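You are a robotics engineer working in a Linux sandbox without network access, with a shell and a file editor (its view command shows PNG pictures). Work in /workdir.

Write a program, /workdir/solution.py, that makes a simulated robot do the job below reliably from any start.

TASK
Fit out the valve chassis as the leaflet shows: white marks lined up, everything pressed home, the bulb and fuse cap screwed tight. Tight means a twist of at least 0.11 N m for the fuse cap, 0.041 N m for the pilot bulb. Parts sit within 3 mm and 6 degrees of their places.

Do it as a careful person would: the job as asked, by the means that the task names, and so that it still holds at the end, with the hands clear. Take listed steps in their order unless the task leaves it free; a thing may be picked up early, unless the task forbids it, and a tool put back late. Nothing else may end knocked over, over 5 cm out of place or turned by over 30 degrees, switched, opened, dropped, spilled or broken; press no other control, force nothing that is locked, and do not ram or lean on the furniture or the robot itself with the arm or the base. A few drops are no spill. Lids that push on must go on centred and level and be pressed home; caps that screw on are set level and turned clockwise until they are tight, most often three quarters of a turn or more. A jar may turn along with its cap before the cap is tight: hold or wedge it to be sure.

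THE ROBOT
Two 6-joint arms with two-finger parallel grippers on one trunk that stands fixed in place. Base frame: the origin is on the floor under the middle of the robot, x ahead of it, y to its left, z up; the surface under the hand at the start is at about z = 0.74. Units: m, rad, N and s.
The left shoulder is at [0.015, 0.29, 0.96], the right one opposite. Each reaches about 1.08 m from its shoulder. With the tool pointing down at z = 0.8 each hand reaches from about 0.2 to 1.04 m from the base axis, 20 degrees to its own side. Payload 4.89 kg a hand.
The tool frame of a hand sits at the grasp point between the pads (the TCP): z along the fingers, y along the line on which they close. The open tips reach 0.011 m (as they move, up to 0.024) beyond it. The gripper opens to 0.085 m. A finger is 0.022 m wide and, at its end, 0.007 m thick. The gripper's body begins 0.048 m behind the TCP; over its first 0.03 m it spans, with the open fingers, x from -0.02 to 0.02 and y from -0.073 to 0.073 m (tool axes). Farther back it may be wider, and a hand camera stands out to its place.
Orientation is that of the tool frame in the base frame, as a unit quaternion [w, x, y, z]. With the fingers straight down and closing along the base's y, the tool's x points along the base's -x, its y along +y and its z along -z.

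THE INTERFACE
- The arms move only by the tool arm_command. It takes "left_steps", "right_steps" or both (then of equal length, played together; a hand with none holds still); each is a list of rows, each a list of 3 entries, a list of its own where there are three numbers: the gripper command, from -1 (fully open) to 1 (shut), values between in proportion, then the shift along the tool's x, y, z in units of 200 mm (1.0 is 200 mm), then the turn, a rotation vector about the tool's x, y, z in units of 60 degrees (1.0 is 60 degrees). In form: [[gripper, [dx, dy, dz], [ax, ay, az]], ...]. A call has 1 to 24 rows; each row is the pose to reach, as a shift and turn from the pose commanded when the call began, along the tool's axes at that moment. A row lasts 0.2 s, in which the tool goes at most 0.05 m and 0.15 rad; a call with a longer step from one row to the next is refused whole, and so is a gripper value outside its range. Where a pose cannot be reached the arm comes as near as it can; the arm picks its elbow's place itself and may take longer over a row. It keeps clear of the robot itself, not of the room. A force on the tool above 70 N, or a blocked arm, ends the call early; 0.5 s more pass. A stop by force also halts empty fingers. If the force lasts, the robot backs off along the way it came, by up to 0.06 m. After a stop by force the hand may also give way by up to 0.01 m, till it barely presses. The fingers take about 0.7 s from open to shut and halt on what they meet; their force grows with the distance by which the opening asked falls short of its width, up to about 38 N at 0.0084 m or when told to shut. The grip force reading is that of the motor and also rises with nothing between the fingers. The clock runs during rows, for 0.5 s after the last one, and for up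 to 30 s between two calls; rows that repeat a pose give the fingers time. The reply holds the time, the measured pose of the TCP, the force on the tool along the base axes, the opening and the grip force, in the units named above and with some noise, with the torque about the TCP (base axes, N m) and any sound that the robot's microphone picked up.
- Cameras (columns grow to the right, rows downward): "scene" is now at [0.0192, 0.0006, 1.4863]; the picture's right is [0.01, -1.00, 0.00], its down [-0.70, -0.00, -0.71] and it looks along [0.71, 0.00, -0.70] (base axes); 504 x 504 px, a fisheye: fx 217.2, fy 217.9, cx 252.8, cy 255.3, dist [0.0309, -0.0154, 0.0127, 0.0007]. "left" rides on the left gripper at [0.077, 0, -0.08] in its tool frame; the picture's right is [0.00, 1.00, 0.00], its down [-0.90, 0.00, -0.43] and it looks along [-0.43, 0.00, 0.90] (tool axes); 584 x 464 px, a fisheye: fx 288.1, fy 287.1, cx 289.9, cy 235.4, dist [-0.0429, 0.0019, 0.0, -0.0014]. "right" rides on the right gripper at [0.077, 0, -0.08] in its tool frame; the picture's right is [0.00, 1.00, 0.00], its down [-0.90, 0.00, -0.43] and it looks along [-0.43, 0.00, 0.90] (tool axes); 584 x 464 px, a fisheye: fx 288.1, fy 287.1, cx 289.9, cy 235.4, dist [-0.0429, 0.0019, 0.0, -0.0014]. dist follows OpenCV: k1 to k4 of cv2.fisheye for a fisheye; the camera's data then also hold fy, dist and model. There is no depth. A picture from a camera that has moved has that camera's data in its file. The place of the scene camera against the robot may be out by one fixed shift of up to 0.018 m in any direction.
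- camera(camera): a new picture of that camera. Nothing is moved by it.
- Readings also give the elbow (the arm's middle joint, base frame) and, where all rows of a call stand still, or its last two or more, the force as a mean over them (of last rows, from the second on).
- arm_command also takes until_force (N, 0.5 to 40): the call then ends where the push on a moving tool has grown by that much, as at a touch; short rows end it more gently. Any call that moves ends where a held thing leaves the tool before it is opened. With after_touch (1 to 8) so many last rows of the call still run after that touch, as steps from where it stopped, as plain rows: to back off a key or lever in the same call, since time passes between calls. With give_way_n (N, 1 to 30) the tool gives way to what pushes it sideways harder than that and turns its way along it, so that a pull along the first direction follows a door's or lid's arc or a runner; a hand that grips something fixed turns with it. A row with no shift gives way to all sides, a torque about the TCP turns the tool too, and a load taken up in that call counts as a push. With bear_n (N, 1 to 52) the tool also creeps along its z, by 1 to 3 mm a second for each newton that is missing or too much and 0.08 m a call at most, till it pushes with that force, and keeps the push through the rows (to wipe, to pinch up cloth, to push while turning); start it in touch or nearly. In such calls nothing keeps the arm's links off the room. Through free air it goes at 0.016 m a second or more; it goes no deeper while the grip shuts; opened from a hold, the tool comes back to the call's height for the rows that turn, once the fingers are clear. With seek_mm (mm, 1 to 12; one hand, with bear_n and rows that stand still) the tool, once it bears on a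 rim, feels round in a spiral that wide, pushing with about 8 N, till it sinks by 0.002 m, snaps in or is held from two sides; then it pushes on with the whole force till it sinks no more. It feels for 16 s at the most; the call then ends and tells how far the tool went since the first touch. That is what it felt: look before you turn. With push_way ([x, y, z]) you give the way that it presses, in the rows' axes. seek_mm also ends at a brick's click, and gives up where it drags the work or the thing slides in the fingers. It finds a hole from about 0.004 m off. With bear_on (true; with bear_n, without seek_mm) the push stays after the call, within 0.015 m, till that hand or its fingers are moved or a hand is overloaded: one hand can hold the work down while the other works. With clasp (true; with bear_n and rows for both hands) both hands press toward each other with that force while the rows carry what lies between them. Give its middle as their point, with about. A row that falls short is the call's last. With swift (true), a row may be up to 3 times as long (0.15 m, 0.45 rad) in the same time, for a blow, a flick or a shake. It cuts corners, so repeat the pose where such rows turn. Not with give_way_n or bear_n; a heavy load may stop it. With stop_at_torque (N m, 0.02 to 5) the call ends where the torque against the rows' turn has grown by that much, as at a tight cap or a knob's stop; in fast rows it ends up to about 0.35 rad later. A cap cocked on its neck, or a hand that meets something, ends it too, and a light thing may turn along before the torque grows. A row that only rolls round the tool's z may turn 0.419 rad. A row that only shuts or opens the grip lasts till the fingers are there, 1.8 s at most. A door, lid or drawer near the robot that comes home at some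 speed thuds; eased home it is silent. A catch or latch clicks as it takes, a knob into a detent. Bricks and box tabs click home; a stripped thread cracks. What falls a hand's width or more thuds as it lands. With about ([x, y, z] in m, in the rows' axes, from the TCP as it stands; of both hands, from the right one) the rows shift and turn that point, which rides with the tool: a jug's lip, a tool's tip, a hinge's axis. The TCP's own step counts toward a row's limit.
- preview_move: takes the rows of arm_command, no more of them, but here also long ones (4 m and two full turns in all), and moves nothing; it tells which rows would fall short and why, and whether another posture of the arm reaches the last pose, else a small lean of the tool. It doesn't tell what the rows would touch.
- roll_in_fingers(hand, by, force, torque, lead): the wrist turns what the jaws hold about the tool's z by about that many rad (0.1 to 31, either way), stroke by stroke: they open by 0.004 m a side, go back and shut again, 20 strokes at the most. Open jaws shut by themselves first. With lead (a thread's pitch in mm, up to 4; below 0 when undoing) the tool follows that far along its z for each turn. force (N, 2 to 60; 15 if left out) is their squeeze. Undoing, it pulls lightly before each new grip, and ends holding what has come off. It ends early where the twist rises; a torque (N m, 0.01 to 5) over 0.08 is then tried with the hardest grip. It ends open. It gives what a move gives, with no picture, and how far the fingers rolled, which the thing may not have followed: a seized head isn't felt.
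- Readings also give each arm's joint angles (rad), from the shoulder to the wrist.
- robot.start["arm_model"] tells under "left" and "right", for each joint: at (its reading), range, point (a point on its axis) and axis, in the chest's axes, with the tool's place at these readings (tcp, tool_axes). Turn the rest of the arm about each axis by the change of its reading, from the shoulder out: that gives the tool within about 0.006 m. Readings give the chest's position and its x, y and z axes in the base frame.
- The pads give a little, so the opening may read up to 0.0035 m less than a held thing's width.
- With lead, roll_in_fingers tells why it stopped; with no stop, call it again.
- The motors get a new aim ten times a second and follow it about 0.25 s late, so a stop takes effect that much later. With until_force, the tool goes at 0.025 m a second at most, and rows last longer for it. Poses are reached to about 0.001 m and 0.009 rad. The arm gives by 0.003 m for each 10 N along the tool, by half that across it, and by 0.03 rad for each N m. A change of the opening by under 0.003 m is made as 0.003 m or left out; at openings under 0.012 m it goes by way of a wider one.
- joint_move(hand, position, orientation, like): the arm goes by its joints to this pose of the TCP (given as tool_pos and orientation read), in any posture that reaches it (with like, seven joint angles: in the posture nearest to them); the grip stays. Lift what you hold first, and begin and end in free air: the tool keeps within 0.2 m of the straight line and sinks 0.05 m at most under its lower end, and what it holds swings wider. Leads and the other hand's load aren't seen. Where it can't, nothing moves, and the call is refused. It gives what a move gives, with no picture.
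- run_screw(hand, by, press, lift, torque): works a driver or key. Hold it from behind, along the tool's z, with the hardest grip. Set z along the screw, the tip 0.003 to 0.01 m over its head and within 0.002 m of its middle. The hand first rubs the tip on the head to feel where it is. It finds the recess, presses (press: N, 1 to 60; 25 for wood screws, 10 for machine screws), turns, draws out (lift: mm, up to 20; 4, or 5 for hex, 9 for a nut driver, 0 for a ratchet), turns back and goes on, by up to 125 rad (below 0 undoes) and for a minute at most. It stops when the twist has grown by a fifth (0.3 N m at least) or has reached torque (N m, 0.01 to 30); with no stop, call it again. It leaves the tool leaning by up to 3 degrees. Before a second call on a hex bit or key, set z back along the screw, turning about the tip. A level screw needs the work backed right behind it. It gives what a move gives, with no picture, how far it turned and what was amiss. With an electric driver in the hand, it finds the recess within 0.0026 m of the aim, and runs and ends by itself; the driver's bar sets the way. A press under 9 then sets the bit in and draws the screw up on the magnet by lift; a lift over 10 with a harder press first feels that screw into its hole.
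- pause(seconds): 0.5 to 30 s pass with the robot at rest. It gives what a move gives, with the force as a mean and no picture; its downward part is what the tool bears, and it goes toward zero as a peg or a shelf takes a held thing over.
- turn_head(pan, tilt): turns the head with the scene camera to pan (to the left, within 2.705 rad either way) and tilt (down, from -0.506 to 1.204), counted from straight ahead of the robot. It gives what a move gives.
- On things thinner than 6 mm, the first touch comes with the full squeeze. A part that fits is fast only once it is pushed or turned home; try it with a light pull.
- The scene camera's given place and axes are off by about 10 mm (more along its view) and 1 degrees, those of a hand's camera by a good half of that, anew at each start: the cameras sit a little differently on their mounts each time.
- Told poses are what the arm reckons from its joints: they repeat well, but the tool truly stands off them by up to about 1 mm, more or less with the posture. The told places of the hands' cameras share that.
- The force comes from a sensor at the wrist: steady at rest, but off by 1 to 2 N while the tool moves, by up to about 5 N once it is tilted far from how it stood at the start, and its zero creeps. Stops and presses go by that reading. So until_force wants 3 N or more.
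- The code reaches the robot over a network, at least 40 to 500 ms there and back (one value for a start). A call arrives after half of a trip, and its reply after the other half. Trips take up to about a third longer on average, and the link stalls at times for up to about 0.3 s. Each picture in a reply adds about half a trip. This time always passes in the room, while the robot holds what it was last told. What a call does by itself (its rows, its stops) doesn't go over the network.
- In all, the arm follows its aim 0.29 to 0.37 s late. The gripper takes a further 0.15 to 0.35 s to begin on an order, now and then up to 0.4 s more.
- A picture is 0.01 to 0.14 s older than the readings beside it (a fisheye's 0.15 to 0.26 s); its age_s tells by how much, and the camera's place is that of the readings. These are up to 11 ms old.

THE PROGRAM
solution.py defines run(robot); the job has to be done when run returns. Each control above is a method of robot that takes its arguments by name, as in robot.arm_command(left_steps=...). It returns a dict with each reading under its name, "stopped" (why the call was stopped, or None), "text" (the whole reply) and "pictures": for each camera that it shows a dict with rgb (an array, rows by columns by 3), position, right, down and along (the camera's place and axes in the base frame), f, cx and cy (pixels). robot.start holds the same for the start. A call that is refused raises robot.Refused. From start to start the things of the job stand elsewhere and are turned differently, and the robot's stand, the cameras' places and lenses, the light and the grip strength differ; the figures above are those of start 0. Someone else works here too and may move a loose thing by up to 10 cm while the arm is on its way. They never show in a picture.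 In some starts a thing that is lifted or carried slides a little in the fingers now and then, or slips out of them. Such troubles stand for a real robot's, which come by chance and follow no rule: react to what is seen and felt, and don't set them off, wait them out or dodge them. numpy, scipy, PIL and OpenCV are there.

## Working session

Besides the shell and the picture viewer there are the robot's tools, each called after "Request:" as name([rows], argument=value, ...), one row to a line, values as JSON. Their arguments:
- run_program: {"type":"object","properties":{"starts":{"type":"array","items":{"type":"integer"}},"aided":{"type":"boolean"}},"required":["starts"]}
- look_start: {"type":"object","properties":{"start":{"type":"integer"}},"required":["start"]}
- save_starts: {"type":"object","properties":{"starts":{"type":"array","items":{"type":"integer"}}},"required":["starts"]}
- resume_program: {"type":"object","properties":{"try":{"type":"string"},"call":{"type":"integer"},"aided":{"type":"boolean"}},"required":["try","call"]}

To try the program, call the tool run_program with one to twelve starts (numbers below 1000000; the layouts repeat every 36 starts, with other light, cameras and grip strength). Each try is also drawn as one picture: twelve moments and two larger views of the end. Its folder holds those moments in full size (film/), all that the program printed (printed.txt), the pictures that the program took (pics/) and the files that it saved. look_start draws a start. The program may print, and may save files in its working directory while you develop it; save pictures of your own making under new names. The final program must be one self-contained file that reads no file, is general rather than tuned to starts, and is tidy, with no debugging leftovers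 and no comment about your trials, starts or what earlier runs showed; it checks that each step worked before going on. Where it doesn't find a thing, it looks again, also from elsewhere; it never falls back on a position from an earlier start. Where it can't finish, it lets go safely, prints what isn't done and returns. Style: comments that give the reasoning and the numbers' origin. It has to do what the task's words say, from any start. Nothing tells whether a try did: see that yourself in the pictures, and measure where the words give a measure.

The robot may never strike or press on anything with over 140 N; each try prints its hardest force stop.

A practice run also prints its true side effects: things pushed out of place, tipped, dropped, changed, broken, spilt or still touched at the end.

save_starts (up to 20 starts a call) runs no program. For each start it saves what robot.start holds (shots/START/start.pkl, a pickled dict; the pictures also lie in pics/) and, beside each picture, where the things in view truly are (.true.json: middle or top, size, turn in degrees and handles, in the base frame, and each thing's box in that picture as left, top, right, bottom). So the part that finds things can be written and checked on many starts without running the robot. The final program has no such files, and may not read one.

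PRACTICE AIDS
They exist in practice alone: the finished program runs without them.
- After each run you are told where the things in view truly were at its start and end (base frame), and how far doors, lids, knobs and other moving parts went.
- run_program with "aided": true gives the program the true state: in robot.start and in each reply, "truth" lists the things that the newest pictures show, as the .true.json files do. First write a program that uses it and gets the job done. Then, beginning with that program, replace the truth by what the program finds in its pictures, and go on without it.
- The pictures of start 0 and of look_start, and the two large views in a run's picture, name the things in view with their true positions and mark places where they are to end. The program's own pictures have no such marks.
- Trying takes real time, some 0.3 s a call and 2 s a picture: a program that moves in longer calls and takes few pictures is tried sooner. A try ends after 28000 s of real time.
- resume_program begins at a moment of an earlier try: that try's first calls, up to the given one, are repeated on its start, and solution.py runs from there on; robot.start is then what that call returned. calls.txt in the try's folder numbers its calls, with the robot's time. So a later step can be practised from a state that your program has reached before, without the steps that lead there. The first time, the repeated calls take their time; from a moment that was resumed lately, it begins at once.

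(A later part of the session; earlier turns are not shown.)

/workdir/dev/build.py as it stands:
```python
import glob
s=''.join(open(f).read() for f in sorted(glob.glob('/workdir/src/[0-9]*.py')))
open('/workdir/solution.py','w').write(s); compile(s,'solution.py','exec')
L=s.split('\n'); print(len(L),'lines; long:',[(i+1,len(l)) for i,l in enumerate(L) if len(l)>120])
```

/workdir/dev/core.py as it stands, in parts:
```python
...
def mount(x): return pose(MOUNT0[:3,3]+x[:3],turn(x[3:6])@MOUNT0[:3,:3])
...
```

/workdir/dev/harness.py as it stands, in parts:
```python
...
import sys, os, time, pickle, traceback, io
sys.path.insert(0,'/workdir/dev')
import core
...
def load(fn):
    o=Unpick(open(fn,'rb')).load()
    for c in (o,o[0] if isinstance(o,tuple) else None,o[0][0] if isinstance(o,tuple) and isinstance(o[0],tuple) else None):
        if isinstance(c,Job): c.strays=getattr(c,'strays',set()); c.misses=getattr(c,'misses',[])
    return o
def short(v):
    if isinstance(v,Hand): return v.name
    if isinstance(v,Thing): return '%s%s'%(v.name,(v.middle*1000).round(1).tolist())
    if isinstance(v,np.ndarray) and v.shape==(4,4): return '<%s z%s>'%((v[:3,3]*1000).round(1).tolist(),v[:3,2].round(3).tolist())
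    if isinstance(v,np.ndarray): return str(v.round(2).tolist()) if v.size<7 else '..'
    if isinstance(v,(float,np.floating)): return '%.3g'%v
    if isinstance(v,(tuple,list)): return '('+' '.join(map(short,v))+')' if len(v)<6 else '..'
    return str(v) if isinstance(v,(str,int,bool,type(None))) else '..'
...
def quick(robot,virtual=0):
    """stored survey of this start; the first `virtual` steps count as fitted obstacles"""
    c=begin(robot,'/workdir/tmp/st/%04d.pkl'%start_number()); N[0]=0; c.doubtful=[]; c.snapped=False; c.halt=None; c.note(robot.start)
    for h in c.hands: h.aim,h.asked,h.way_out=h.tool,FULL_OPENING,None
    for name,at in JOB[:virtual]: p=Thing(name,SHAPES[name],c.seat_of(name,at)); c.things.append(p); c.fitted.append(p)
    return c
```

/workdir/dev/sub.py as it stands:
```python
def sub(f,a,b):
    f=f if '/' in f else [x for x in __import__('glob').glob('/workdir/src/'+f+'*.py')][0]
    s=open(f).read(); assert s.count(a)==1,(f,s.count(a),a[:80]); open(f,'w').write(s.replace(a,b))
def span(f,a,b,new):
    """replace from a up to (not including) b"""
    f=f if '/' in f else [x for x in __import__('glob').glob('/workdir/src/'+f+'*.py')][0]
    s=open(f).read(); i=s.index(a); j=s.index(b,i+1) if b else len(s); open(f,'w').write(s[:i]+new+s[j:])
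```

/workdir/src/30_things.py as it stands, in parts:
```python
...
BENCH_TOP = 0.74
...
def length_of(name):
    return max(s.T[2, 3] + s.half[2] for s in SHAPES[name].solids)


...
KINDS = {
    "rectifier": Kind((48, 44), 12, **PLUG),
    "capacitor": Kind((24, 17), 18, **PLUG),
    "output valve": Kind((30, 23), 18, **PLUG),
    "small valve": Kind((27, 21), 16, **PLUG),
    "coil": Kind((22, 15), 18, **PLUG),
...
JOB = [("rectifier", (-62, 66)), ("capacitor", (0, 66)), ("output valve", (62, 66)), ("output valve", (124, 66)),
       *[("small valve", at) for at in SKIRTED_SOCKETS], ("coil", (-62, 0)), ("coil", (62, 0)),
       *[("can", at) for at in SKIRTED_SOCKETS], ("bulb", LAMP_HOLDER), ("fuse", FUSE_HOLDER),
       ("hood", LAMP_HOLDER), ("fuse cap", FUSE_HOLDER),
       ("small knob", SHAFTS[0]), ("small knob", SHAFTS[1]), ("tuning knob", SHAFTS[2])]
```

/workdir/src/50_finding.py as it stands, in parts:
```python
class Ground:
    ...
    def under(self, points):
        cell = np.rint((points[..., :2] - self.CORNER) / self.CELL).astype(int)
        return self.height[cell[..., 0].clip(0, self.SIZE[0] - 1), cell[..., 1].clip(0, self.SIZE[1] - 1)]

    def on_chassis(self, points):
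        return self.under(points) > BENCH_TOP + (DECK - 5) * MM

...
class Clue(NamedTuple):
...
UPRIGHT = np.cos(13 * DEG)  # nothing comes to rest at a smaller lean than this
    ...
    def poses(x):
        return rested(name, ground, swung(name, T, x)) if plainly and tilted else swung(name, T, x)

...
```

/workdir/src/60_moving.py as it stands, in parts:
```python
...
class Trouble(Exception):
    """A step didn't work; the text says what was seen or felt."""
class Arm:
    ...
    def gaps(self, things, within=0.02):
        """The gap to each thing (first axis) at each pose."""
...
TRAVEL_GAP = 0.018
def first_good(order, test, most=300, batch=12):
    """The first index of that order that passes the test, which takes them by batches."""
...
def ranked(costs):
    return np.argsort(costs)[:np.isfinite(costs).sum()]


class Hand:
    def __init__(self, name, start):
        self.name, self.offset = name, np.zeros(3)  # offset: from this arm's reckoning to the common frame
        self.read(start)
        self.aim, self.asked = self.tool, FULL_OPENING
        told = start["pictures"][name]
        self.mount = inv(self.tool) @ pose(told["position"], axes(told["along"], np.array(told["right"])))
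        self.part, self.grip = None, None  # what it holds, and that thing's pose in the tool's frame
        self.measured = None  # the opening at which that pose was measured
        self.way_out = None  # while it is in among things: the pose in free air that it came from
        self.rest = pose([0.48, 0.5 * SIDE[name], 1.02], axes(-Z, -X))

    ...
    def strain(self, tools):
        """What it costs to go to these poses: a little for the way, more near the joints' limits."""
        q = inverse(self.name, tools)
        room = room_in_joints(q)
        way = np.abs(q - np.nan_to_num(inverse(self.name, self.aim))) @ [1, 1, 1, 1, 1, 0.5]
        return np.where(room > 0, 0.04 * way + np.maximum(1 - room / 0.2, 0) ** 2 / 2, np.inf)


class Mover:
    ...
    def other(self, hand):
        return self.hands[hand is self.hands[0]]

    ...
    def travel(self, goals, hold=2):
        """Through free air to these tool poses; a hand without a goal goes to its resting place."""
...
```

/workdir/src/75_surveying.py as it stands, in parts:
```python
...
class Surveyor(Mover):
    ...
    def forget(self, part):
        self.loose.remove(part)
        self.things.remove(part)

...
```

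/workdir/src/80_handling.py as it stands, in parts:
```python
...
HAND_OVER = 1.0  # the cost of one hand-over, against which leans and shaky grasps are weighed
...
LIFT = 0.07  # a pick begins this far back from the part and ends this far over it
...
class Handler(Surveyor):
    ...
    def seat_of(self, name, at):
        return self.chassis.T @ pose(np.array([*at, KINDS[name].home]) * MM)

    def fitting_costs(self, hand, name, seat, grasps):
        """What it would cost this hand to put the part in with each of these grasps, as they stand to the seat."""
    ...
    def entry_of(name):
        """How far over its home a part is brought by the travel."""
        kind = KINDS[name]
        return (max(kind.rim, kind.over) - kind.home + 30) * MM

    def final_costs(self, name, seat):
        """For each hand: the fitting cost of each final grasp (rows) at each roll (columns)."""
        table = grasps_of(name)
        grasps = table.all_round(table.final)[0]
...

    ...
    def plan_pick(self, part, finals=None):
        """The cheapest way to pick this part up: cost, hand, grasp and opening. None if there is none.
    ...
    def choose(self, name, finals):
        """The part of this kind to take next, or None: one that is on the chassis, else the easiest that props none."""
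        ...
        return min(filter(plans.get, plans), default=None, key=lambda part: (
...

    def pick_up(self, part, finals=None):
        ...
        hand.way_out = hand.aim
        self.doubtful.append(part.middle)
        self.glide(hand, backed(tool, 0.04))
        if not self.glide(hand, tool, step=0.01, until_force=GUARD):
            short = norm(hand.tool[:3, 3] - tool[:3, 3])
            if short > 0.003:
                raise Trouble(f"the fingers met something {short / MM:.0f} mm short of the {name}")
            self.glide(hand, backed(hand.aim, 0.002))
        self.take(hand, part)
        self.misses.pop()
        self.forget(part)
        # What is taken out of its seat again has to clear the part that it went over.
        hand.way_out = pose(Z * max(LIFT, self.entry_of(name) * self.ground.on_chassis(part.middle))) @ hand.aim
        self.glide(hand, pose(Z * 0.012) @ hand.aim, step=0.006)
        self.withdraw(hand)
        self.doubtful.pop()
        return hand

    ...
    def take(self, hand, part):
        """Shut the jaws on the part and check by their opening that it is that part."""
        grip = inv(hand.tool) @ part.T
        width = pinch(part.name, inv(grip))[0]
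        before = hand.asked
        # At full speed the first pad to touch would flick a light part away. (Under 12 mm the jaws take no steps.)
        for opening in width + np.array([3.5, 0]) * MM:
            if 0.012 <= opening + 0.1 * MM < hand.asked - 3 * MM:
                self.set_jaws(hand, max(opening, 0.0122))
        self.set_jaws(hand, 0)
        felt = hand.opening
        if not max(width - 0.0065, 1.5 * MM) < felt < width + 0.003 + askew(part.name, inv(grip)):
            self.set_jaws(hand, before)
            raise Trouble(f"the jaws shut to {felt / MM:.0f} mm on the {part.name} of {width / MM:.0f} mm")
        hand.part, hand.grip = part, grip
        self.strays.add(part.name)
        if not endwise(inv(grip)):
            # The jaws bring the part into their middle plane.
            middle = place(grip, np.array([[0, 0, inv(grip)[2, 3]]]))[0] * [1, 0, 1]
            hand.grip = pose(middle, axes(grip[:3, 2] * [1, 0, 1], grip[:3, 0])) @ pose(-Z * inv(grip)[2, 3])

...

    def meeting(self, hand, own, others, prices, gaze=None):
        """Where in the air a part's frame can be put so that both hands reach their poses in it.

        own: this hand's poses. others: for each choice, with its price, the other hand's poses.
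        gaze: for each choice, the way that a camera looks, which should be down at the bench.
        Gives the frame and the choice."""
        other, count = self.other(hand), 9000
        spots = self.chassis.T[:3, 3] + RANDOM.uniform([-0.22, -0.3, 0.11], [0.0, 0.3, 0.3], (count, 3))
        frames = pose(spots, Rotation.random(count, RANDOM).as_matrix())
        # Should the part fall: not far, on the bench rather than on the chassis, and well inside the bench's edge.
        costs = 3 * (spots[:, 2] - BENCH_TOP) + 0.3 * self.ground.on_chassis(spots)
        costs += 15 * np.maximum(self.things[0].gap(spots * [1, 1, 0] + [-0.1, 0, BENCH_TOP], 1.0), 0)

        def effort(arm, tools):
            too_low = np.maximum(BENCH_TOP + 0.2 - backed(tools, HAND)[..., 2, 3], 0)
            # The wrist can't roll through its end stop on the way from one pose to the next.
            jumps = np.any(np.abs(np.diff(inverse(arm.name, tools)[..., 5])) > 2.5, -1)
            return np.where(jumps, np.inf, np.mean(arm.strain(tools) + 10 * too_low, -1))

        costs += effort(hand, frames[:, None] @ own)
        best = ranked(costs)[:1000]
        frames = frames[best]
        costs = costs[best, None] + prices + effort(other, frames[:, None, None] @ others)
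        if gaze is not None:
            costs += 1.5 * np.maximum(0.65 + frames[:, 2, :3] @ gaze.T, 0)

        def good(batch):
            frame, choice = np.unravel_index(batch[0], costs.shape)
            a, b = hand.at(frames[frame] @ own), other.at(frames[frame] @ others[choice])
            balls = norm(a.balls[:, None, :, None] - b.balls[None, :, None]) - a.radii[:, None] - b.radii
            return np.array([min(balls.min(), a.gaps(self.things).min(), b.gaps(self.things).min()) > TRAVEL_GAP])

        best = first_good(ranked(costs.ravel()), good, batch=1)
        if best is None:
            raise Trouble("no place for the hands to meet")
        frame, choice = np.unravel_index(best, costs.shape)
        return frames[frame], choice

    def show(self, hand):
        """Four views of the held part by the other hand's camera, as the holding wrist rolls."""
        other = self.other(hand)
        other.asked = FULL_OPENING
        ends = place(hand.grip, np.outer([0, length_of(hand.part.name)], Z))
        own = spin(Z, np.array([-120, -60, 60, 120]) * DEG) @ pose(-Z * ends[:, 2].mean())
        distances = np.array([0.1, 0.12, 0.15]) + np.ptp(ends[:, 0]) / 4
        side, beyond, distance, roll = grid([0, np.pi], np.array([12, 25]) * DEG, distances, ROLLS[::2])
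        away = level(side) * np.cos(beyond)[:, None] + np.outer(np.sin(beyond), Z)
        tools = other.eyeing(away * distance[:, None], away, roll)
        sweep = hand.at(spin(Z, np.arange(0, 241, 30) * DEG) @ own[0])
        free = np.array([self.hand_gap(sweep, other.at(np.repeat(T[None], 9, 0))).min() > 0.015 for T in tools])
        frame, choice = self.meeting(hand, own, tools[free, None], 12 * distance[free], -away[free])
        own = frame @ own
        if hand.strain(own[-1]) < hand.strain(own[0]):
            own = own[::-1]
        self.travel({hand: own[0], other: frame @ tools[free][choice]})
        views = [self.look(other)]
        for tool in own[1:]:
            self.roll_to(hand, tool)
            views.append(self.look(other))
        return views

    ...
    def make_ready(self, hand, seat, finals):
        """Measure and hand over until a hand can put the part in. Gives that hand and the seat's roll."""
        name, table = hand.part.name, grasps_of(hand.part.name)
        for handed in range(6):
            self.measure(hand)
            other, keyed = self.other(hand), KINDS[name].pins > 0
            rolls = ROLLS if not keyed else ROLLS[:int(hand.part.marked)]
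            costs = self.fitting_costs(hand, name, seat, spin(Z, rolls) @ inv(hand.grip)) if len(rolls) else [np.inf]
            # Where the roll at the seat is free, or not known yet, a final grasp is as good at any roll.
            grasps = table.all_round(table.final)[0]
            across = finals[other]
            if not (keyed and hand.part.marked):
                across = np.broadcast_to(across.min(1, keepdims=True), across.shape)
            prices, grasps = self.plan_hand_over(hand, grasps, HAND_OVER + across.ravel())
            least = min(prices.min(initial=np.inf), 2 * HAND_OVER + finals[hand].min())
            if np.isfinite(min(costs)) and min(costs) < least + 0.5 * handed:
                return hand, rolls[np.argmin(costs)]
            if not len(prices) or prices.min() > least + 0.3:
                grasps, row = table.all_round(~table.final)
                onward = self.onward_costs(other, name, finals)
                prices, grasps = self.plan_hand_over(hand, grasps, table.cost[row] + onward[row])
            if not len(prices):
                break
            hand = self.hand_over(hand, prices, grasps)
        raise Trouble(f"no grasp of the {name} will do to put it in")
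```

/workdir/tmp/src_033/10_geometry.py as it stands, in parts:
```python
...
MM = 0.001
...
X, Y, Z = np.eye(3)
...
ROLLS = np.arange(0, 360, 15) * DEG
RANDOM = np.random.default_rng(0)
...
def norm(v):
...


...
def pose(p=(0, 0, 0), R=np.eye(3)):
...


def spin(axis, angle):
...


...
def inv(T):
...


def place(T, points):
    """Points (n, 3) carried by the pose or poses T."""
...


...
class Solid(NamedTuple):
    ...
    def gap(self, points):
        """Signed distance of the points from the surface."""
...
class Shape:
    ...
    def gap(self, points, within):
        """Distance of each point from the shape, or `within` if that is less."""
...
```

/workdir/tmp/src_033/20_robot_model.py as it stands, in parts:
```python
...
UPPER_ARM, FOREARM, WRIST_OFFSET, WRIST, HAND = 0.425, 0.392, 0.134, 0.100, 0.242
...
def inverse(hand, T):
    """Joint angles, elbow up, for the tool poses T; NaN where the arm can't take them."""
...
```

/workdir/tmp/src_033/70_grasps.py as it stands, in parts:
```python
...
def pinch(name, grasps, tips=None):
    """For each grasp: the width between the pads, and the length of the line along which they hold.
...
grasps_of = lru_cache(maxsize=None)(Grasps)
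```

```bash
cd /workdir
python3 dev/build.py; grep -h "^DROP\|^FAILED" runs/036_start*/log.txt | cut -c1-200
```

```text
2681 lines; long: []
DROP rectifier h125 at [0.67, -0.31] ground 0 axis [0.17, 0.98, -0.01] true ['[-0.75, -0.25, -0.72]'] found []
DROP capacitor h109 at [0.68, -0.2] ground 0 axis [-0.87, -0.35, 0.35] true ['[0.15, -0.33, -0.72]'] found []
DROP output valve h113 at [0.66, -0.31] ground 0 axis [0.27, 0.87, -0.41] true ['[-0.0, -0.08, 0.02]'] found ['[-0.0, -0.08, 0.02]']
DROP output valve h107 at [0.64, -0.05] ground 0 axis [0.59, 0.81, -0.01] true ['[-0.47, 0.11, -0.68]'] found []
DROP small valve h153 at [0.63, -0.31] ground 0 axis [-0.73, -0.57, 0.38] true ['[0.01, 0.09, 0.01]'] found ['[0.01, 0.09, 0.01]']
DROP small valve h62 at [0.65, -0.29] ground 0 axis [-0.4, -0.81, -0.42] true ['[0.05, 0.02, 0.02]'] found []
DROP small valve h107 at [0.66, -0.24] ground 0 axis [-0.69, -0.3, -0.66] true ['[-0.02, -0.03, 0.01]', '[0.05, -0.02, 0.01]'] found ['[0.08, -0.01, 0.04]']
DROP coil h72 at [0.64, -0.3] ground 0 axis [-0.16, -0.83, 0.54] true ['[0.0, -0.06, 0.04]'] found ['[0.0, -0.06, 0.04]']
DROP coil h135 at [0.68, -0.31] ground 0 axis [-0.58, -0.67, 0.45] true ['[-0.04, 0.01, 0.03]'] found ['[-0.04, 0.01, 0.03]']
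DROP can h68 at [0.65, 0.16] ground 0 axis [-0.56, 0.57, 0.6] true ['[-0.05, -0.04, 0.02]', '[-0.65, -0.71, -0.72]'] found ['[-0.05, -0.04, 0.02]']
DROP can h112 at [0.7, -0.32] ground 16 axis [-0.66, -0.51, 0.55] true ['[-0.71, -0.23, -0.72]', '[-0.02, 0.02, 0.04]'] found ['[-0.01, 0.02, 0.04]']
FAILED bulb Trouble("the bulb can't be taken as it lies")
FAILED fuse Trouble('no hand can take the fuse')
DROP hood h116 at [0.68, 0.17] ground 0 axis [0.79, -0.5, -0.35] true ['[0.03, 0.01, 0.03]'] found ['[0.03, 0.01, 0.03]']
DROP fuse cap h55 at [0.69, 0.22] ground 20 axis [-0.41, -0.7, 0.59] true ['[-0.08, -0.01, 0.01]'] found ['[-0.08, -0.01, 0.01]']
DROP small knob h131 at [0.72, -0.28] ground 0 axis [0.36, -0.79, 0.5] true ['[0.11, 0.03, 0.01]'] found ['[0.11, 0.03, 0.01]']
DROP small knob h120 at [0.67, 0.18] ground 0 axis [-0.3, -0.92, 0.24] true [] found []
FAILED tuning knob ValueError('min() iterable argument is empty')
DROP rectifier h138 at [0.56, -0.3] ground 0 axis [-0.54, -0.47, -0.7] true ['[-0.0, -0.09, 0.02]'] found ['[-0.0, -0.09, 0.02]']
DROP capacitor h73 at [0.56, -0.29] ground 0 axis [-0.59, -0.8, 0.09] true ['[-0.01, 0.01, 0.03]'] found ['[-0.01, 0.01, 0.02]']
DROP output valve h116 at [0.67, -0.31] ground 16 axis [0.9, 0.21, -0.37] true ['[-0.01, -0.14, 0.02]'] found ['[-0.01, -0.14, 0.02]']
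DROP output valve h71 at [0.58, -0.23] ground 0 axis [-0.72, -0.24, 0.65] true ['[-0.01, -0.0, 0.02]'] found ['[-0.01, -0.0, 0.02]']
DROP small valve h107 at [0.6, -0.31] ground 16 axis [0.61, 0.69, -0.38] true ['[0.04, -0.02, 0.03]'] found []
DROP small valve h59 at [0.65, -0.24] ground 16 axis [0.53, 0.83, -0.18] true ['[-0.0, -0.09, 0.03]', '[0.06, 0.04, 0.01]'] found ['[0.06, 0.04, 0.01]']
DROP small valve h122 at [0.55, -0.0] ground 0 axis [0.16, -0.8, 0.58] true ['[0.1, -0.33, 0.03]', '[-0.08, 0.0, 0.01]'] found []
DROP coil h108 at [0.57, 0.12] ground 0 axis [-0.52, 0.71, 0.47] true ['[-0.01, 0.03, 0.02]'] found ['[-0.01, 0.03, 0.02]']
DROP coil h112 at [0.58, -0.27] ground 16 axis [0.05, 0.93, -0.37] true ['[0.02, 0.04, 0.03]'] found ['[0.02, 0.04, 0.03]']
DROP can h104 at [0.59, -0.08] ground 40 axis [0.5, 0.24, 0.83] true ['[-0.08, 0.01, 0.02]'] found ['[-0.08, 0.01, 0.02]']
DROP can h90 at [0.56, -0.03] ground 0 axis [0.48, 0.6, -0.64] true ['[-0.3, 0.08, -0.72]', '[-0.02, -0.08, 0.02]'] found ['[-0.02, -0.08, 0.02]']
DROP bulb h124 at [0.6, 0.14] ground 40 axis [0.66, -0.75, -0.08] true ['[0.03, 0.01, 0.01]'] found ['[0.02, 0.01, 0.01]']
DROP fuse h64 at [0.59, 0.14] ground 40 axis [-0.61, -0.56, 0.56] true ['[0.0, -0.01, 0.04]'] found []
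DROP small knob h116 at [0.57, -0.03] ground 0 axis [0.74, -0.52, 0.42] true ['[-0.04, 0.06, 0.01]'] found ['[-0.04, 0.06, 0.01]']
DROP tuning knob h112 at [0.56, -0.3] ground 0 axis [0.77, -0.53, 0.36] true [] found []
DROP rectifier h88 at [0.61, -0.01] ground 0 axis [-0.46, 0.44, -0.77] true ['[-0.02, -0.07, 0.02]'] found ['[-0.02, -0.07, 0.02]']
DROP capacitor h125 at [0.65, -0.29] ground 0 axis [0.57, 0.49, -0.65] true ['[0.04, 0.0, 0.03]'] found ['[0.04, 0.01, 0.03]']
DROP output valve h65 at [0.64, 0.14] ground 0 axis [0.99, -0.1, -0.14] true ['[-0.02, -0.02, 0.02]'] found ['[-0.02, -0.02, 0.02]']
DROP output valve h133 at [0.7, 0.22] ground 20 axis [0.15, -0.94, -0.3] true ['[0.26, 0.03, 0.02]'] found ['[0.26, 0.03, 0.02]']
DROP small valve h96 at [0.7, -0.28] ground 0 axis [0.72, 0.14, 0.68] true ['[0.04, 0.02, 0.04]'] found ['[0.04, 0.02, 0.04]']
DROP small valve h115 at [0.6, -0.03] ground 0 axis [0.4, 0.62, -0.68] true ['[0.01, 0.01, 0.01]'] found ['[0.01, 0.01, 0.01]']
DROP small valve h121 at [0.72, -0.31] ground 16 axis [-0.92, -0.14, 0.37] true ['[-0.07, -0.09, 0.03]'] found ['[-0.07, -0.09, 0.03]']
DROP coil h140 at [0.6, -0.23] ground 0 axis [0.66, 0.4, 0.64] true ['[0.03, -0.03, 0.02]'] found ['[0.04, -0.03, 0.02]']
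DROP coil h78 at [0.66, 0.16] ground 20 axis [-0.64, 0.3, -0.71] true ['[0.04, 0.03, 0.04]'] found ['[0.04, 0.03, 0.04]']
DROP can h119 at [0.62, -0.07] ground 0 axis [0.12, -0.97, -0.21] true ['[-0.09, -0.0, 0.04]'] found ['[-0.09, -0.0, 0.04]']
DROP can h105 at [0.6, 0.09] ground 0 axis [-0.72, 0.51, 0.47] true ['[0.01, 0.11, 0.04]'] found ['[0.01, 0.11, 0.04]']
DROP can h143 at [0.63, -0.23] ground 0 axis [0.92, 0.34, -0.21] true ['[0.09, -0.06, 0.05]'] found ['[-0.07, 0.12, 0.04]']
DROP bulb h61 at [0.64, -0.25] ground 0 axis [-0.84, 0.03, -0.54] true ['[0.01, -0.0, 0.04]'] found ['[0.03, 0.24, 0.06]']
DROP fuse h132 at [0.6, 0.15] ground 0 axis [0.21, -0.89, 0.41] true ['[0.0, -0.0, 0.02]'] found ['[0.04, 0.03, 0.02]']
DROP hood h56 at [0.6, -0.33] ground 0 axis [-0.75, 0.42, -0.5] true ['[-0.0, 0.03, 0.01]'] found ['[0.0, 0.03, 0.01]']
DROP fuse cap h151 at [0.61, 0.2] ground 0 axis [-0.7, -0.42, 0.58] true ['[-0.37, 0.4, -0.73]'] found ['[0.01, -0.03, 0.01]']
DROP small knob h98 at [0.6, -0.19] ground 0 axis [0.46, -0.83, 0.32] true ['[0.01, 0.02, 0.01]'] found ['[0.01, 0.02, 0.01]']
DROP small knob h116 at [0.6, -0.28] ground 0 axis [0.46, -0.68, 0.57] true [] found []
DROP tuning knob h125 at [0.61, 0.19] ground 0 axis [-0.79, -0.48, 0.39] true [] found ['[-0.0, -0.02, 0.01]']
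DROP rectifier h104 at [0.62, -0.14] ground 0 axis [0.49, 0.5, -0.72] true ['[-0.05, 0.01, 0.02]'] found ['[-0.05, 0.01, 0.02]']
DROP capacitor h111 at [0.61, 0.06] ground 0 axis [0.51, -0.6, 0.62] true ['[0.02, -0.24, -0.72]'] found []
DROP output valve h68 at [0.67, 0.14] ground 20 axis [-0.46, -0.66, 0.59] true ['[0.02, -0.07, 0.02]'] found ['[0.02, -0.07, 0.02]']
DROP output valve h112 at [0.6, -0.15] ground 0 axis [-0.42, -0.83, 0.36] true ['[-0.03, -0.02, 0.02]'] found ['[-0.03, -0.02, 0.02]']
DROP small valve h115 at [0.63, 0.01] ground 0 axis [-0.62, 0.78, -0.05] true ['[-0.12, 0.11, 0.01]'] found ['[-0.12, 0.11, 0.01]']
DROP small valve h114 at [0.61, -0.14] ground 0 axis [0.56, 0.79, -0.25] true ['[0.01, -0.03, 0.01]'] found ['[0.01, -0.03, 0.01]']
DROP coil h118 at [0.66, -0.35] ground 0 axis [0.84, 0.43, -0.33] true ['[-0.03, -0.09, 0.02]'] found ['[-0.03, -0.09, 0.02]']
DROP coil h73 at [0.71, -0.37] ground 16 axis [-0.53, -0.84, 0.11] true ['[0.01, -0.02, 0.03]'] found ['[0.01, -0.02, 0.03]']
DROP can h119 at [0.63, -0.04] ground 0 axis [-0.93, -0.25, 0.28] true ['[-0.1, 0.12, 0.02]'] found ['[-0.1, 0.12, 0.02]']
DROP can h84 at [0.59, -0.05] ground 0 axis [0.49, 0.65, 0.58] true ['[-0.02, -0.0, 0.02]'] found ['[-0.02, -0.0, 0.02]']
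DROP can h113 at [0.64, -0.36] ground 0 axis [0.71, 0.5, 0.5] true ['[-0.13, -0.09, 0.02]'] found ['[-0.13, -0.09, 0.02]']
DROP bulb h61 at [0.59, 0.03] ground 0 axis [-0.45, 0.73, 0.51] true ['[0.04, -0.02, 0.01]'] found ['[0.04, -0.02, 0.01]']
DROP fuse h129 at [0.69, 0.17] ground 20 axis [-0.68, -0.67, 0.3] true ['[-0.01, 0.02, 0.02]'] found ['[-0.01, 0.02, 0.02]']
DROP fuse cap h119 at [0.66, -0.4] ground 0 axis [-0.22, -0.9, 0.37] true ['[-0.04, 0.1, 0.01]'] found ['[-0.04, 0.1, 0.01]']
DROP small knob h75 at [0.61, -0.14] ground 0 axis [0.74, -0.4, 0.53] true ['[-0.05, 0.1, 0.01]'] found []
DROP small knob h114 at [0.6, 0.05] ground 0 axis [-0.89, -0.14, 0.43] true [] found ['[-0.03, 0.08, 0.01]']
DROP tuning knob h53 at [0.62, 0.11] ground 0 axis [-0.29, -0.71, 0.64] true [] found ['[-0.04, 0.03, 0.01]']
```

```bash
cd /workdir && cp -r src tmp/src_035 && cat > dev/meet.py <<'E'
"""meet.py layouts: offline make_ready for each part; heights and edge distances of the meetings and of the ways"""
import sys,glob; sys.path.insert(0,'/workdir/dev')
from harness import *
import core
core.grip_in=lambda views,things,name,grip:(grip,1.0)
core.mark_in=lambda *a:0.0
for k in map(int,sys.argv[1:]):
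    c=load('tmp/st/%04d.pkl'%k); c.doubtful=[]; c.misses=[]; c.halt=None; M=[]; W=[]; o=[]; t0=time.time(); b=c.things[0]; tm=[]
    def edge(p): return (b.shape.solids[0].half[:2]-np.abs(place(inv(b.T),p)[:,:2])).min(1)
    def play(paths,hold=0,**o):
        for h,p in paths.items():
            if h.part:
                q=place(p@h.grip,Z[None]*length_of(h.part.name)/2)[:,0]; W.extend(zip(q[:,2]-BENCH_TOP,edge(q)))
            h.aim=h.tool=p[-1]
            if h.asked>0: h.opening=h.asked
        return True
    c.play=play; c.look=lambda h:None; c.face_mark=lambda *a:None; c.check_ends=lambda h:setattr(h.part,'marked',True)
    def take(h,part): h.part,h.grip=part,inv(h.tool)@part.T; h.asked=0; h.opening=pinch(part.name,inv(h.grip))[0]
    c.take=take; m=c.meeting
    def meeting(*a):
        t=time.time(); f,ch=m(*a); tm.append(time.time()-t); M.append((f[2,3]-BENCH_TOP,edge(f[None,:3,3])[0])); return f,ch
    c.meeting=meeting; c.play({h:h.rest[None] for h in c.hands})
    for name,at in JOB:
        seat=c.seat_of(name,at); finals=c.final_costs(name,seat); part=c.choose(name,finals)
        plan=part and c.plan_pick(part,finals)
        if plan:
            _,h,g,w=plan; c.play({h:(part.T@g)[None],c.other(h):c.other(h).rest[None]}); take(h,part); c.forget(part); c.play({h:(pose(Z*LIFT)@h.aim)[None]})
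            try:
                h,roll=c.make_ready(h,seat,finals); c.travel({h:pose(Z*c.entry_of(name))@seat@spin(Z,roll)@inv(h.grip)})
            except Trouble as e: o.append('%s: %s'%(name,e))
            for h in c.hands: h.part=None
        else: part=next(p for p in c.loose if p.name==name); c.forget(part)
        part.T=seat; c.fitted.append(part); c.things.append(part)
    M,W=np.array(M)/MM,np.array(W)/MM
    print(k,'meet',len(M),'h',np.percentile(M[:,0],[10,50,90]).round(),'edge',np.percentile(M[:,1],[10,50,90]).round(),'| rows',len(W),'h',np.percentile(W[:,0],[10,50,90]).round(),'edge',np.percentile(W[:,1],[2,10,50]).round(),'cpu %.0f meet %.0f max %.1f'%(time.time()-t0,sum(tm),max(tm)),o,flush=True)
E
export OMP_NUM_THREADS=1 OPENBLAS_NUM_THREADS=1; (python3 dev/meet.py 0 3 > tmp/m1.txt 2>&1 &); python3 dev/meet.py 11 14; sleep 10; cat tmp/m1.txt
```

```text
11 meet 48 h [113. 123. 143.] edge [108. 151. 227.] | rows 1851 h [112. 129. 181.] edge [ 95. 110. 173.] cpu 125 meet 4 max 0.2 []
14 meet 48 h [112. 121. 153.] edge [102. 126. 194.] | rows 1827 h [108. 134. 187.] edge [ 57. 103. 141.] cpu 104 meet 5 max 0.2 []
0 meet 49 h [112. 126. 148.] edge [108. 132. 212.] | rows 1994 h [111. 134. 177.] edge [100. 111. 167.] cpu 118 meet 4 max 0.2 []
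3 meet 47 h [119. 133. 161.] edge [ 99. 135. 167.] | rows 1919 h [ 91. 135. 173.] edge [ 63.  99. 144.] cpu 109 meet 6 max 1.7 []
```

```bash
cd /workdir && python3 - <<'E'
import sys; sys.path.insert(0,'dev')
from sub import *
span('80','        other, count = self.other(hand), 9000','    def show(self, hand):','''        other, count = self.other(hand), 20000
        spots = self.chassis.T[:3, 3] + RANDOM.uniform([-0.22, -0.35, 0.05], [0.05, 0.35, 0.12], (count, 3))
        spots[::4, 2] += RANDOM.uniform(0, 0.2, count // 4)
        frames = pose(spots, Rotation.random(count, RANDOM).as_matrix())
        # A part that falls from over 10 cm may well roll off the bench. So it is held low and well inside the
        # bench's edge, not over the chassis, and it isn't carried far.
        costs = 12 * (spots[:, 2] - BENCH_TOP) + 0.5 * self.ground.on_chassis(spots) + norm(spots - hand.aim[:3, 3])
        for margin, price in ((0.1, 15), (0.2, 4)):
            costs += price * np.maximum(self.things[0].gap(spots * [1, 1, 0] + [-margin, 0, BENCH_TOP], 1.0), 0)

        def effort(arm, tools):
            """With a rough test of the hand's height, which spares most of the exact ones."""
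            points = place(tools, np.vstack([-HAND * Z, -0.09 * Z, arm.mount[:3, 3], [0, 0.05, 0], [0, -0.05, 0]]))
            too_low = np.maximum(self.ground.under(points) + [0.13, 0.07, 0.05, 0.025, 0.025] - points[..., 2], 0)
            # The wrist can't roll through its end stop on the way from one pose to the next.
            jumps = np.any(np.abs(np.diff(inverse(arm.name, tools)[..., 5])) > 2.5, -1)
            return np.where(jumps, np.inf, np.mean(arm.strain(tools), -1) + 40 * too_low.max((-1, -2)))

        costs += effort(hand, frames[:, None] @ own)
        best = ranked(costs)[:1000]
        frames = frames[best]
        costs = costs[best, None] + prices + effort(other, frames[:, None, None] @ others)
        if gaze is not None:
            costs += 1.5 * np.maximum(0.65 + frames[:, 2, :3] @ gaze.T, 0)

        @lru_cache(maxsize=None)
        def holder(frame):
            arm = hand.at(frames[frame] @ own)
            return arm if arm.gaps(self.things).min() > TRAVEL_GAP else None

        def good(batch):
            frame, choice = np.unravel_index(batch[0], costs.shape)
            a = holder(frame)
            if a is None:
                return np.array([False])
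            b = other.at(frames[frame] @ others[choice])
            balls = norm(a.balls[:, None, :, None] - b.balls[None, :, None]) - a.radii[:, None] - b.radii
            return np.array([balls.min() > TRAVEL_GAP and b.gaps(self.things).min() > TRAVEL_GAP])

        best = first_good(ranked(costs.ravel()), good, most=3000, batch=1)
        if best is None:
            raise Trouble("no place for the hands to meet")
        frame, choice = np.unravel_index(best, costs.shape)
        return frames[frame], choice

''')
E
export OMP_NUM_THREADS=1 OPENBLAS_NUM_THREADS=1; (python3 dev/meet.py 0 3 > tmp/m1.txt 2>&1 &); python3 dev/meet.py 11 14; sleep 20; cat tmp/m1.txt
```

```text
11 meet 46 h [67. 80. 95.] edge [188. 221. 258.] | rows 2004 h [ 75.  99. 172.] edge [110. 170. 227.] cpu 145 meet 9 max 0.3 ['hood: no place for the hands to meet']
14 meet 48 h [ 61.  83. 103.] edge [136. 197. 234.] | rows 2102 h [ 72.  99. 166.] edge [ 87. 122. 201.] cpu 111 meet 10 max 1.0 []
0 meet 49 h [ 74.  82. 100.] edge [159. 201. 247.] | rows 2157 h [ 75.  97. 174.] edge [ 93. 145. 205.] cpu 131 meet 10 max 0.4 []
3 meet 45 h [71. 81. 98.] edge [131. 204. 222.] | rows 1922 h [ 75.  99. 176.] edge [ 53. 104. 196.] cpu 111 meet 10 max 0.6 ['small knob: no place for the hands to meet']
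```

```bash
cd /workdir && python3 - <<'E'
import sys; sys.path.insert(0,'dev')
from sub import *
span('80','    def meeting(self, hand, own','    def show(self, hand):','''    def meeting(self, hand, own, others, prices, gaze=None):
        """Where in the air a part's frame can be put so that both hands reach their poses in it.

        own: this hand's poses. others: for each choice, with its price, the other hand's poses.
        gaze: for each choice, the way that a camera looks, which should be down at the bench.
        Gives the frame and the choice."""
        def good(batch):
            frame, choice = np.unravel_index(batch[0], costs.shape)
            if frame not in holders:
                holders[frame] = hand.at(frames[frame] @ own)
                blocked[frame] = holders[frame].gaps(self.things).min() < TRAVEL_GAP
            if blocked[frame]:
                return np.array([False])
            a, b = holders[frame], self.other(hand).at(frames[frame] @ others[choice])
            balls = norm(a.balls[:, None, :, None] - b.balls[None, :, None]) - a.radii[:, None] - b.radii
            return np.array([balls.min() > TRAVEL_GAP and b.gaps(self.things).min() > TRAVEL_GAP])

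        for heights in ((0.05, 0.12), (0.09, 0.18), (0.12, 0.3)):
            frames, costs = self.meeting_places(hand, own, *heights)
            costs = costs[:, None] + prices + self.effort(self.other(hand), frames[:, None, None] @ others)
            if gaze is not None:
                costs += 1.5 * np.maximum(0.65 + frames[:, 2, :3] @ gaze.T, 0)
            holders, blocked = {}, {}
            best = first_good(ranked(costs.ravel()), good, most=2000, batch=1)
            if best is not None:
                frame, choice = np.unravel_index(best, costs.shape)
                return frames[frame], choice
        raise Trouble("no place for the hands to meet")

    def meeting_places(self, hand, own, lowest, highest):
        """The best thousand of many random frames between these heights in which to hold a part, and their costs.

        A part that falls from over 10 cm may well roll off the bench. So it is held low, well inside the
        bench's edge and not over the chassis, and it isn't carried far."""
        spots = self.chassis.T[:3, 3] + RANDOM.uniform([-0.22, -0.35, lowest], [0.05, 0.35, highest], (20000, 3))
        frames = pose(spots, Rotation.random(len(spots), RANDOM).as_matrix())
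        costs = 12 * (spots[:, 2] - BENCH_TOP) + 0.5 * self.ground.on_chassis(spots) + norm(spots - hand.aim[:3, 3])
        for margin, price in ((0.1, 15), (0.2, 4)):
            costs += price * np.maximum(self.things[0].gap(spots * [1, 1, 0] + [-margin, 0, BENCH_TOP], 1.0), 0)
        costs += self.effort(hand, frames[:, None] @ own)
        best = ranked(costs)[:1000]
        return frames[best], costs[best]

    def effort(self, hand, tools):
        """The cost of each run of poses (last axis), with a rough test of the room under wrist, camera and fingers."""
        points = place(tools, np.vstack([-HAND * Z, -0.09 * Z, hand.mount[:3, 3], 0.05 * Y, -0.05 * Y]))
        too_low = np.maximum(self.ground.under(points) + [0.13, 0.07, 0.05, 0.025, 0.025] - points[..., 2], 0)
        # The wrist can't roll through its end stop on the way from one pose to the next.
        jumps = np.any(np.abs(np.diff(inverse(hand.name, tools)[..., 5])) > 2.5, -1)
        return np.where(jumps, np.inf, np.mean(hand.strain(tools), -1) + 40 * too_low.max((-1, -2)))

''')
sub('60','''        self.way_out = None  # while''','''        self.fresh = False  # whether that pose is still the one in which the part stood upright on the bench
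        self.way_out = None  # while''')
sub('80','''        hand.part, hand.grip = part, grip
''','''        hand.part, hand.grip, hand.fresh = part, grip, False
''')
sub('80','''        self.take(hand, part)
        self.misses.pop()
''','''        self.take(hand, part)
        hand.fresh = part.T[2, 2] > UPRIGHT and not self.ground.on_chassis(part.middle)
        self.misses.pop()
''')
sub('80','''        name, table = hand.part.name, grasps_of(hand.part.name)
        for handed in range(6):
''','''        name, table = hand.part.name, grasps_of(hand.part.name)
        fresh, hand.fresh = hand.fresh, False
        if fresh and not KINDS[name].pins:
            # What stood upright sits in the jaws as planned, to about 0.5 mm. Without a key it needs no measuring.
            costs = self.fitting_costs(hand, name, seat, spin(Z, ROLLS) @ inv(hand.grip))
            if costs.min() < HAND_OVER + finals[self.other(hand)].min():
                return hand, ROLLS[costs.argmin()]
        for handed in range(6):
''')
sub('/workdir/dev/harness.py',"c.misses=getattr(c,'misses',[])\n    return o","c.misses=getattr(c,'misses',[]); [setattr(h,'fresh',getattr(h,'fresh',False)) for h in c.hands]\n    return o")
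sub('/workdir/dev/meet.py',"take(h,part); c.forget(part);","take(h,part); h.fresh=part.T[2,2]>UPRIGHT; c.forget(part);")
E
export OMP_NUM_THREADS=1 OPENBLAS_NUM_THREADS=1; (python3 dev/meet.py 3 6 7 > tmp/m1.txt 2>&1 &); python3 dev/meet.py 11 2 5; sleep 20; cat tmp/m1.txt
```

```text
11 meet 44 h [72. 81. 97.] edge [169. 212. 271.] | rows 1837 h [ 76.  99. 176.] edge [113. 162. 220.] cpu 107 meet 18 max 10.8 []
2 meet 42 h [68. 82. 94.] edge [160. 200. 235.] | rows 1799 h [ 74.  95. 164.] edge [102. 160. 206.] cpu 70 meet 7 max 0.3 []
5 meet 39 h [66. 78. 93.] edge [153. 210. 252.] | rows 1664 h [ 74.  94. 171.] edge [110. 150. 212.] cpu 105 meet 17 max 10.6 []
3 meet 41 h [ 73.  82. 104.] edge [132. 199. 223.] | rows 1773 h [ 75.  98. 163.] edge [ 58. 112. 190.] cpu 91 meet 7 max 0.4 ['small knob: no place for the hands to meet']
6 meet 46 h [68. 83. 93.] edge [159. 208. 237.] | rows 1871 h [ 71.  93. 177.] edge [100. 143. 208.] cpu 86 meet 7 max 0.3 []
7 meet 38 h [70. 81. 91.] edge [157. 202. 260.] | rows 1722 h [ 78.  95. 180.] edge [100. 151. 217.] cpu 81 meet 7 max 0.2 ['hood: no place for the hands to meet']
```

```bash
cd /workdir && export OMP_NUM_THREADS=1 OPENBLAS_NUM_THREADS=1; sed -e 's/t=time.time(); f,ch=m(\*a);/t=time.time(); dumpm(c,a); f,ch=m(*a);/' -e 's/^for k in map/def dumpm(c,a):\n    d=dict(c.__dict__); e=Job.__new__(Job); e.__dict__={k:v for k,v in d.items() if not callable(v) and k!="reply"}\n    Pick(open("tmp\/meet_last.pkl","wb")).dump((e,a))\nfor k in map/' -e "s/except Trouble as e: o.append/except Trouble as e: os.rename('tmp\/meet_last.pkl','tmp\/meet_fail%d.pkl'%k); o.append/" dev/meet.py > tmp/meet_dbg.py; sed -i 's/tmp\/meet_last.pkl"/tmp\/meet_last%d.pkl"%os.getpid()/; s/'"'"'tmp\/meet_last.pkl'"'"'/"tmp\/meet_last%d.pkl"%os.getpid()/'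 tmp/meet_dbg.py; (python3 tmp/meet_dbg.py 3 > tmp/m1.txt 2>&1 &) ; python3 tmp/meet_dbg.py 11 2 5 2>&1 | cut -c1-50 | tail -3; cat tmp/m1.txt; ls tmp/meet_fail*
```

```text
11 meet 44 h [72. 81. 97.] edge [169. 212. 271.] |
2 meet 42 h [68. 82. 94.] edge [160. 200. 235.] | 
5 meet 39 h [66. 78. 93.] edge [153. 210. 252.] | 
3 meet 41 h [ 73.  82. 104.] edge [132. 199. 223.] | rows 1773 h [ 75.  98. 163.] edge [ 58. 112. 190.] cpu 116 meet 10 max 0.5 ['small knob: no place for the hands to meet']
tmp/meet_fail3.pkl
```

```bash
cd /workdir && export OMP_NUM_THREADS=1 OPENBLAS_NUM_THREADS=1; cat > tmp/t.py <<'E'
import sys,glob; sys.path.insert(0,'/workdir/dev')
from harness import *
c,a=load('tmp/meet_fail3.pkl'); hand,own,others,prices=a[:4]
print(hand.name,own.shape,others.shape,prices.round(2),short(hand.aim),short(inv(hand.grip)))
for hs in ((0.05, 0.12), (0.12, 0.3)):
    frames,costs=c.meeting_places(hand,own,*hs); e=c.effort(c.other(hand),frames[:,None,None]@others)
    print(len(frames),np.isfinite(e).sum(),np.sort((costs[:,None]+e).ravel())[:5], np.percentile(frames[:,:3,3],[5,50,95],axis=0))
print([short(o[1]) for o in others[:6]])
E
python3 tmp/t.py
```

```text
left (2, 4, 4) (40, 2, 4, 4) [1.27 1.27 1.27 1.27 1.28 1.28 1.28 1.28 1.4  1.4  1.42 1.42 1.42 1.42 1.42 1.42 1.42 1.42 1.42 1.42 1.42 1.42 1.42 1.42 1.42 1.42 1.42 1.42 1.42 1.42 1.42 1.42 1.42 1.42 1.42 1.42 1.42 1.42 1.42
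 1.42] <[653.6, -176.9, 868.6] z[0.397, -0.634, -0.664]> <[-0.0, -0.0, -17.6] z[0.0, 0.0, 1.0]>
1000 70 [7.332 7.332 7.345 7.345 7.351] [[ 0.6   -0.286  0.793]
 [ 0.671 -0.033  0.815]
 [ 0.725  0.341  0.849]]
1000 1268 [2.803 2.806 2.808 2.811 2.813] [[ 0.59  -0.291  0.863]
 [ 0.662  0.022  0.893]
 [ 0.724  0.339  0.947]]
['<[0.0, 0.0, 25.1] z[0.0, 0.0, -1.0]>', '<[0.0, 0.0, 25.1] z[0.0, 0.0, -1.0]>', '<[0.0, 0.0, 25.1] z[0.0, 0.0, -1.0]>', '<[0.0, 0.0, 25.1] z[0.0, 0.0, -1.0]>', '<[0.0, 0.0, 22.1] z[0.0, 0.0, -1.0]>', '<[0.0, 0.0, 22.1] z[0.0, 0.0, -1.0]>']
```

```bash
cd /workdir && export OMP_NUM_THREADS=1 OPENBLAS_NUM_THREADS=1; cat >> tmp/t.py <<'E'
for hs in ((0.05,0.12),(0.09,0.18),(0.12, 0.3),(0.12,0.3),(0.12,0.3),(0.15,0.3)):
    frames,costs=c.meeting_places(hand,own,*hs); e=costs[:,None]+c.effort(c.other(hand),frames[:,None,None]@others); o=[]
    for f in ranked(e.min(1)):
        a=hand.at(frames[f]@own); b=c.other(hand).at(frames[f]@others[e[f].argmin()])
        balls = norm(a.balls[:, None, :, None] - b.balls[None, :, None]) - a.radii[:, None] - b.radii
        o.append((round(e[f].min(),1),round(a.gaps(c.things).min()/MM),round(b.gaps(c.things).min()/MM),round(balls.min()/MM),round((frames[f][2,3]-BENCH_TOP)/MM)))
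    print(hs,len(o),np.array(o[:8]).tolist())
E
python3 tmp/t.py | tail -6
```

```text
(0.05, 0.12) 2 [[4.8, -23.0, -1.0, 263.0, 103.0], [7.5, 20.0, -60.0, 248.0, 87.0]]
(0.09, 0.18) 22 [[2.4, -40.0, 20.0, 274.0, 158.0], [2.5, -59.0, 20.0, 189.0, 128.0], [2.5, -41.0, 20.0, 249.0, 158.0], [2.7, -45.0, 20.0, 274.0, 148.0], [2.9, -25.0, 20.0, 183.0, 144.0], [3.3, 20.0, -55.0, 271.0, 141.0], [4.5, -24.0, 20.0, 274.0, 132.0], [4.5, 20.0, -67.0, 274.0, 132.0]]
(0.12, 0.3) 48 [[2.6, 20.0, -46.0, 274.0, 128.0], [2.7, -56.0, 20.0, 222.0, 168.0], [2.7, 20.0, -36.0, 271.0, 150.0], [2.8, -41.0, 20.0, 230.0, 179.0], [2.9, -45.0, 20.0, 275.0, 146.0], [2.9, -50.0, 20.0, 217.0, 122.0], [2.9, 20.0, -18.0, 274.0, 157.0], [2.9, -41.0, 20.0, 274.0, 181.0]]
(0.12, 0.3) 42 [[2.4, -15.0, 20.0, 274.0, 155.0], [2.8, -33.0, 20.0, 274.0, 184.0], [2.8, -59.0, 20.0, 272.0, 166.0], [2.8, -36.0, 20.0, 170.0, 153.0], [2.9, -65.0, 20.0, 229.0, 134.0], [2.9, -38.0, 20.0, 274.0, 180.0], [2.9, -43.0, 20.0, 226.0, 171.0], [2.9, -35.0, 20.0, 275.0, 178.0]]
(0.12, 0.3) 46 [[2.5, -32.0, 20.0, 274.0, 151.0], [2.7, 20.0, -36.0, 274.0, 155.0], [2.8, -39.0, 20.0, 274.0, 125.0], [3.0, 10.0, 20.0, 274.0, 200.0], [3.0, -42.0, 20.0, 275.0, 191.0], [3.0, -4.0, 20.0, 274.0, 177.0], [3.0, -36.0, 20.0, 274.0, 188.0], [3.1, -42.0, 20.0, 274.0, 220.0]]
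(0.15, 0.3) 44 [[2.6, -42.0, 20.0, 274.0, 172.0], [2.6, -55.0, 20.0, 269.0, 163.0], [2.7, -46.0, 20.0, 274.0, 155.0], [2.7, -49.0, 20.0, 218.0, 160.0], [2.8, -49.0, 20.0, 274.0, 163.0], [2.9, -25.0, 20.0, 274.0, 159.0], [2.9, -53.0, 20.0, 176.0, 170.0], [3.0, -47.0, 20.0, 271.0, 201.0]]
```

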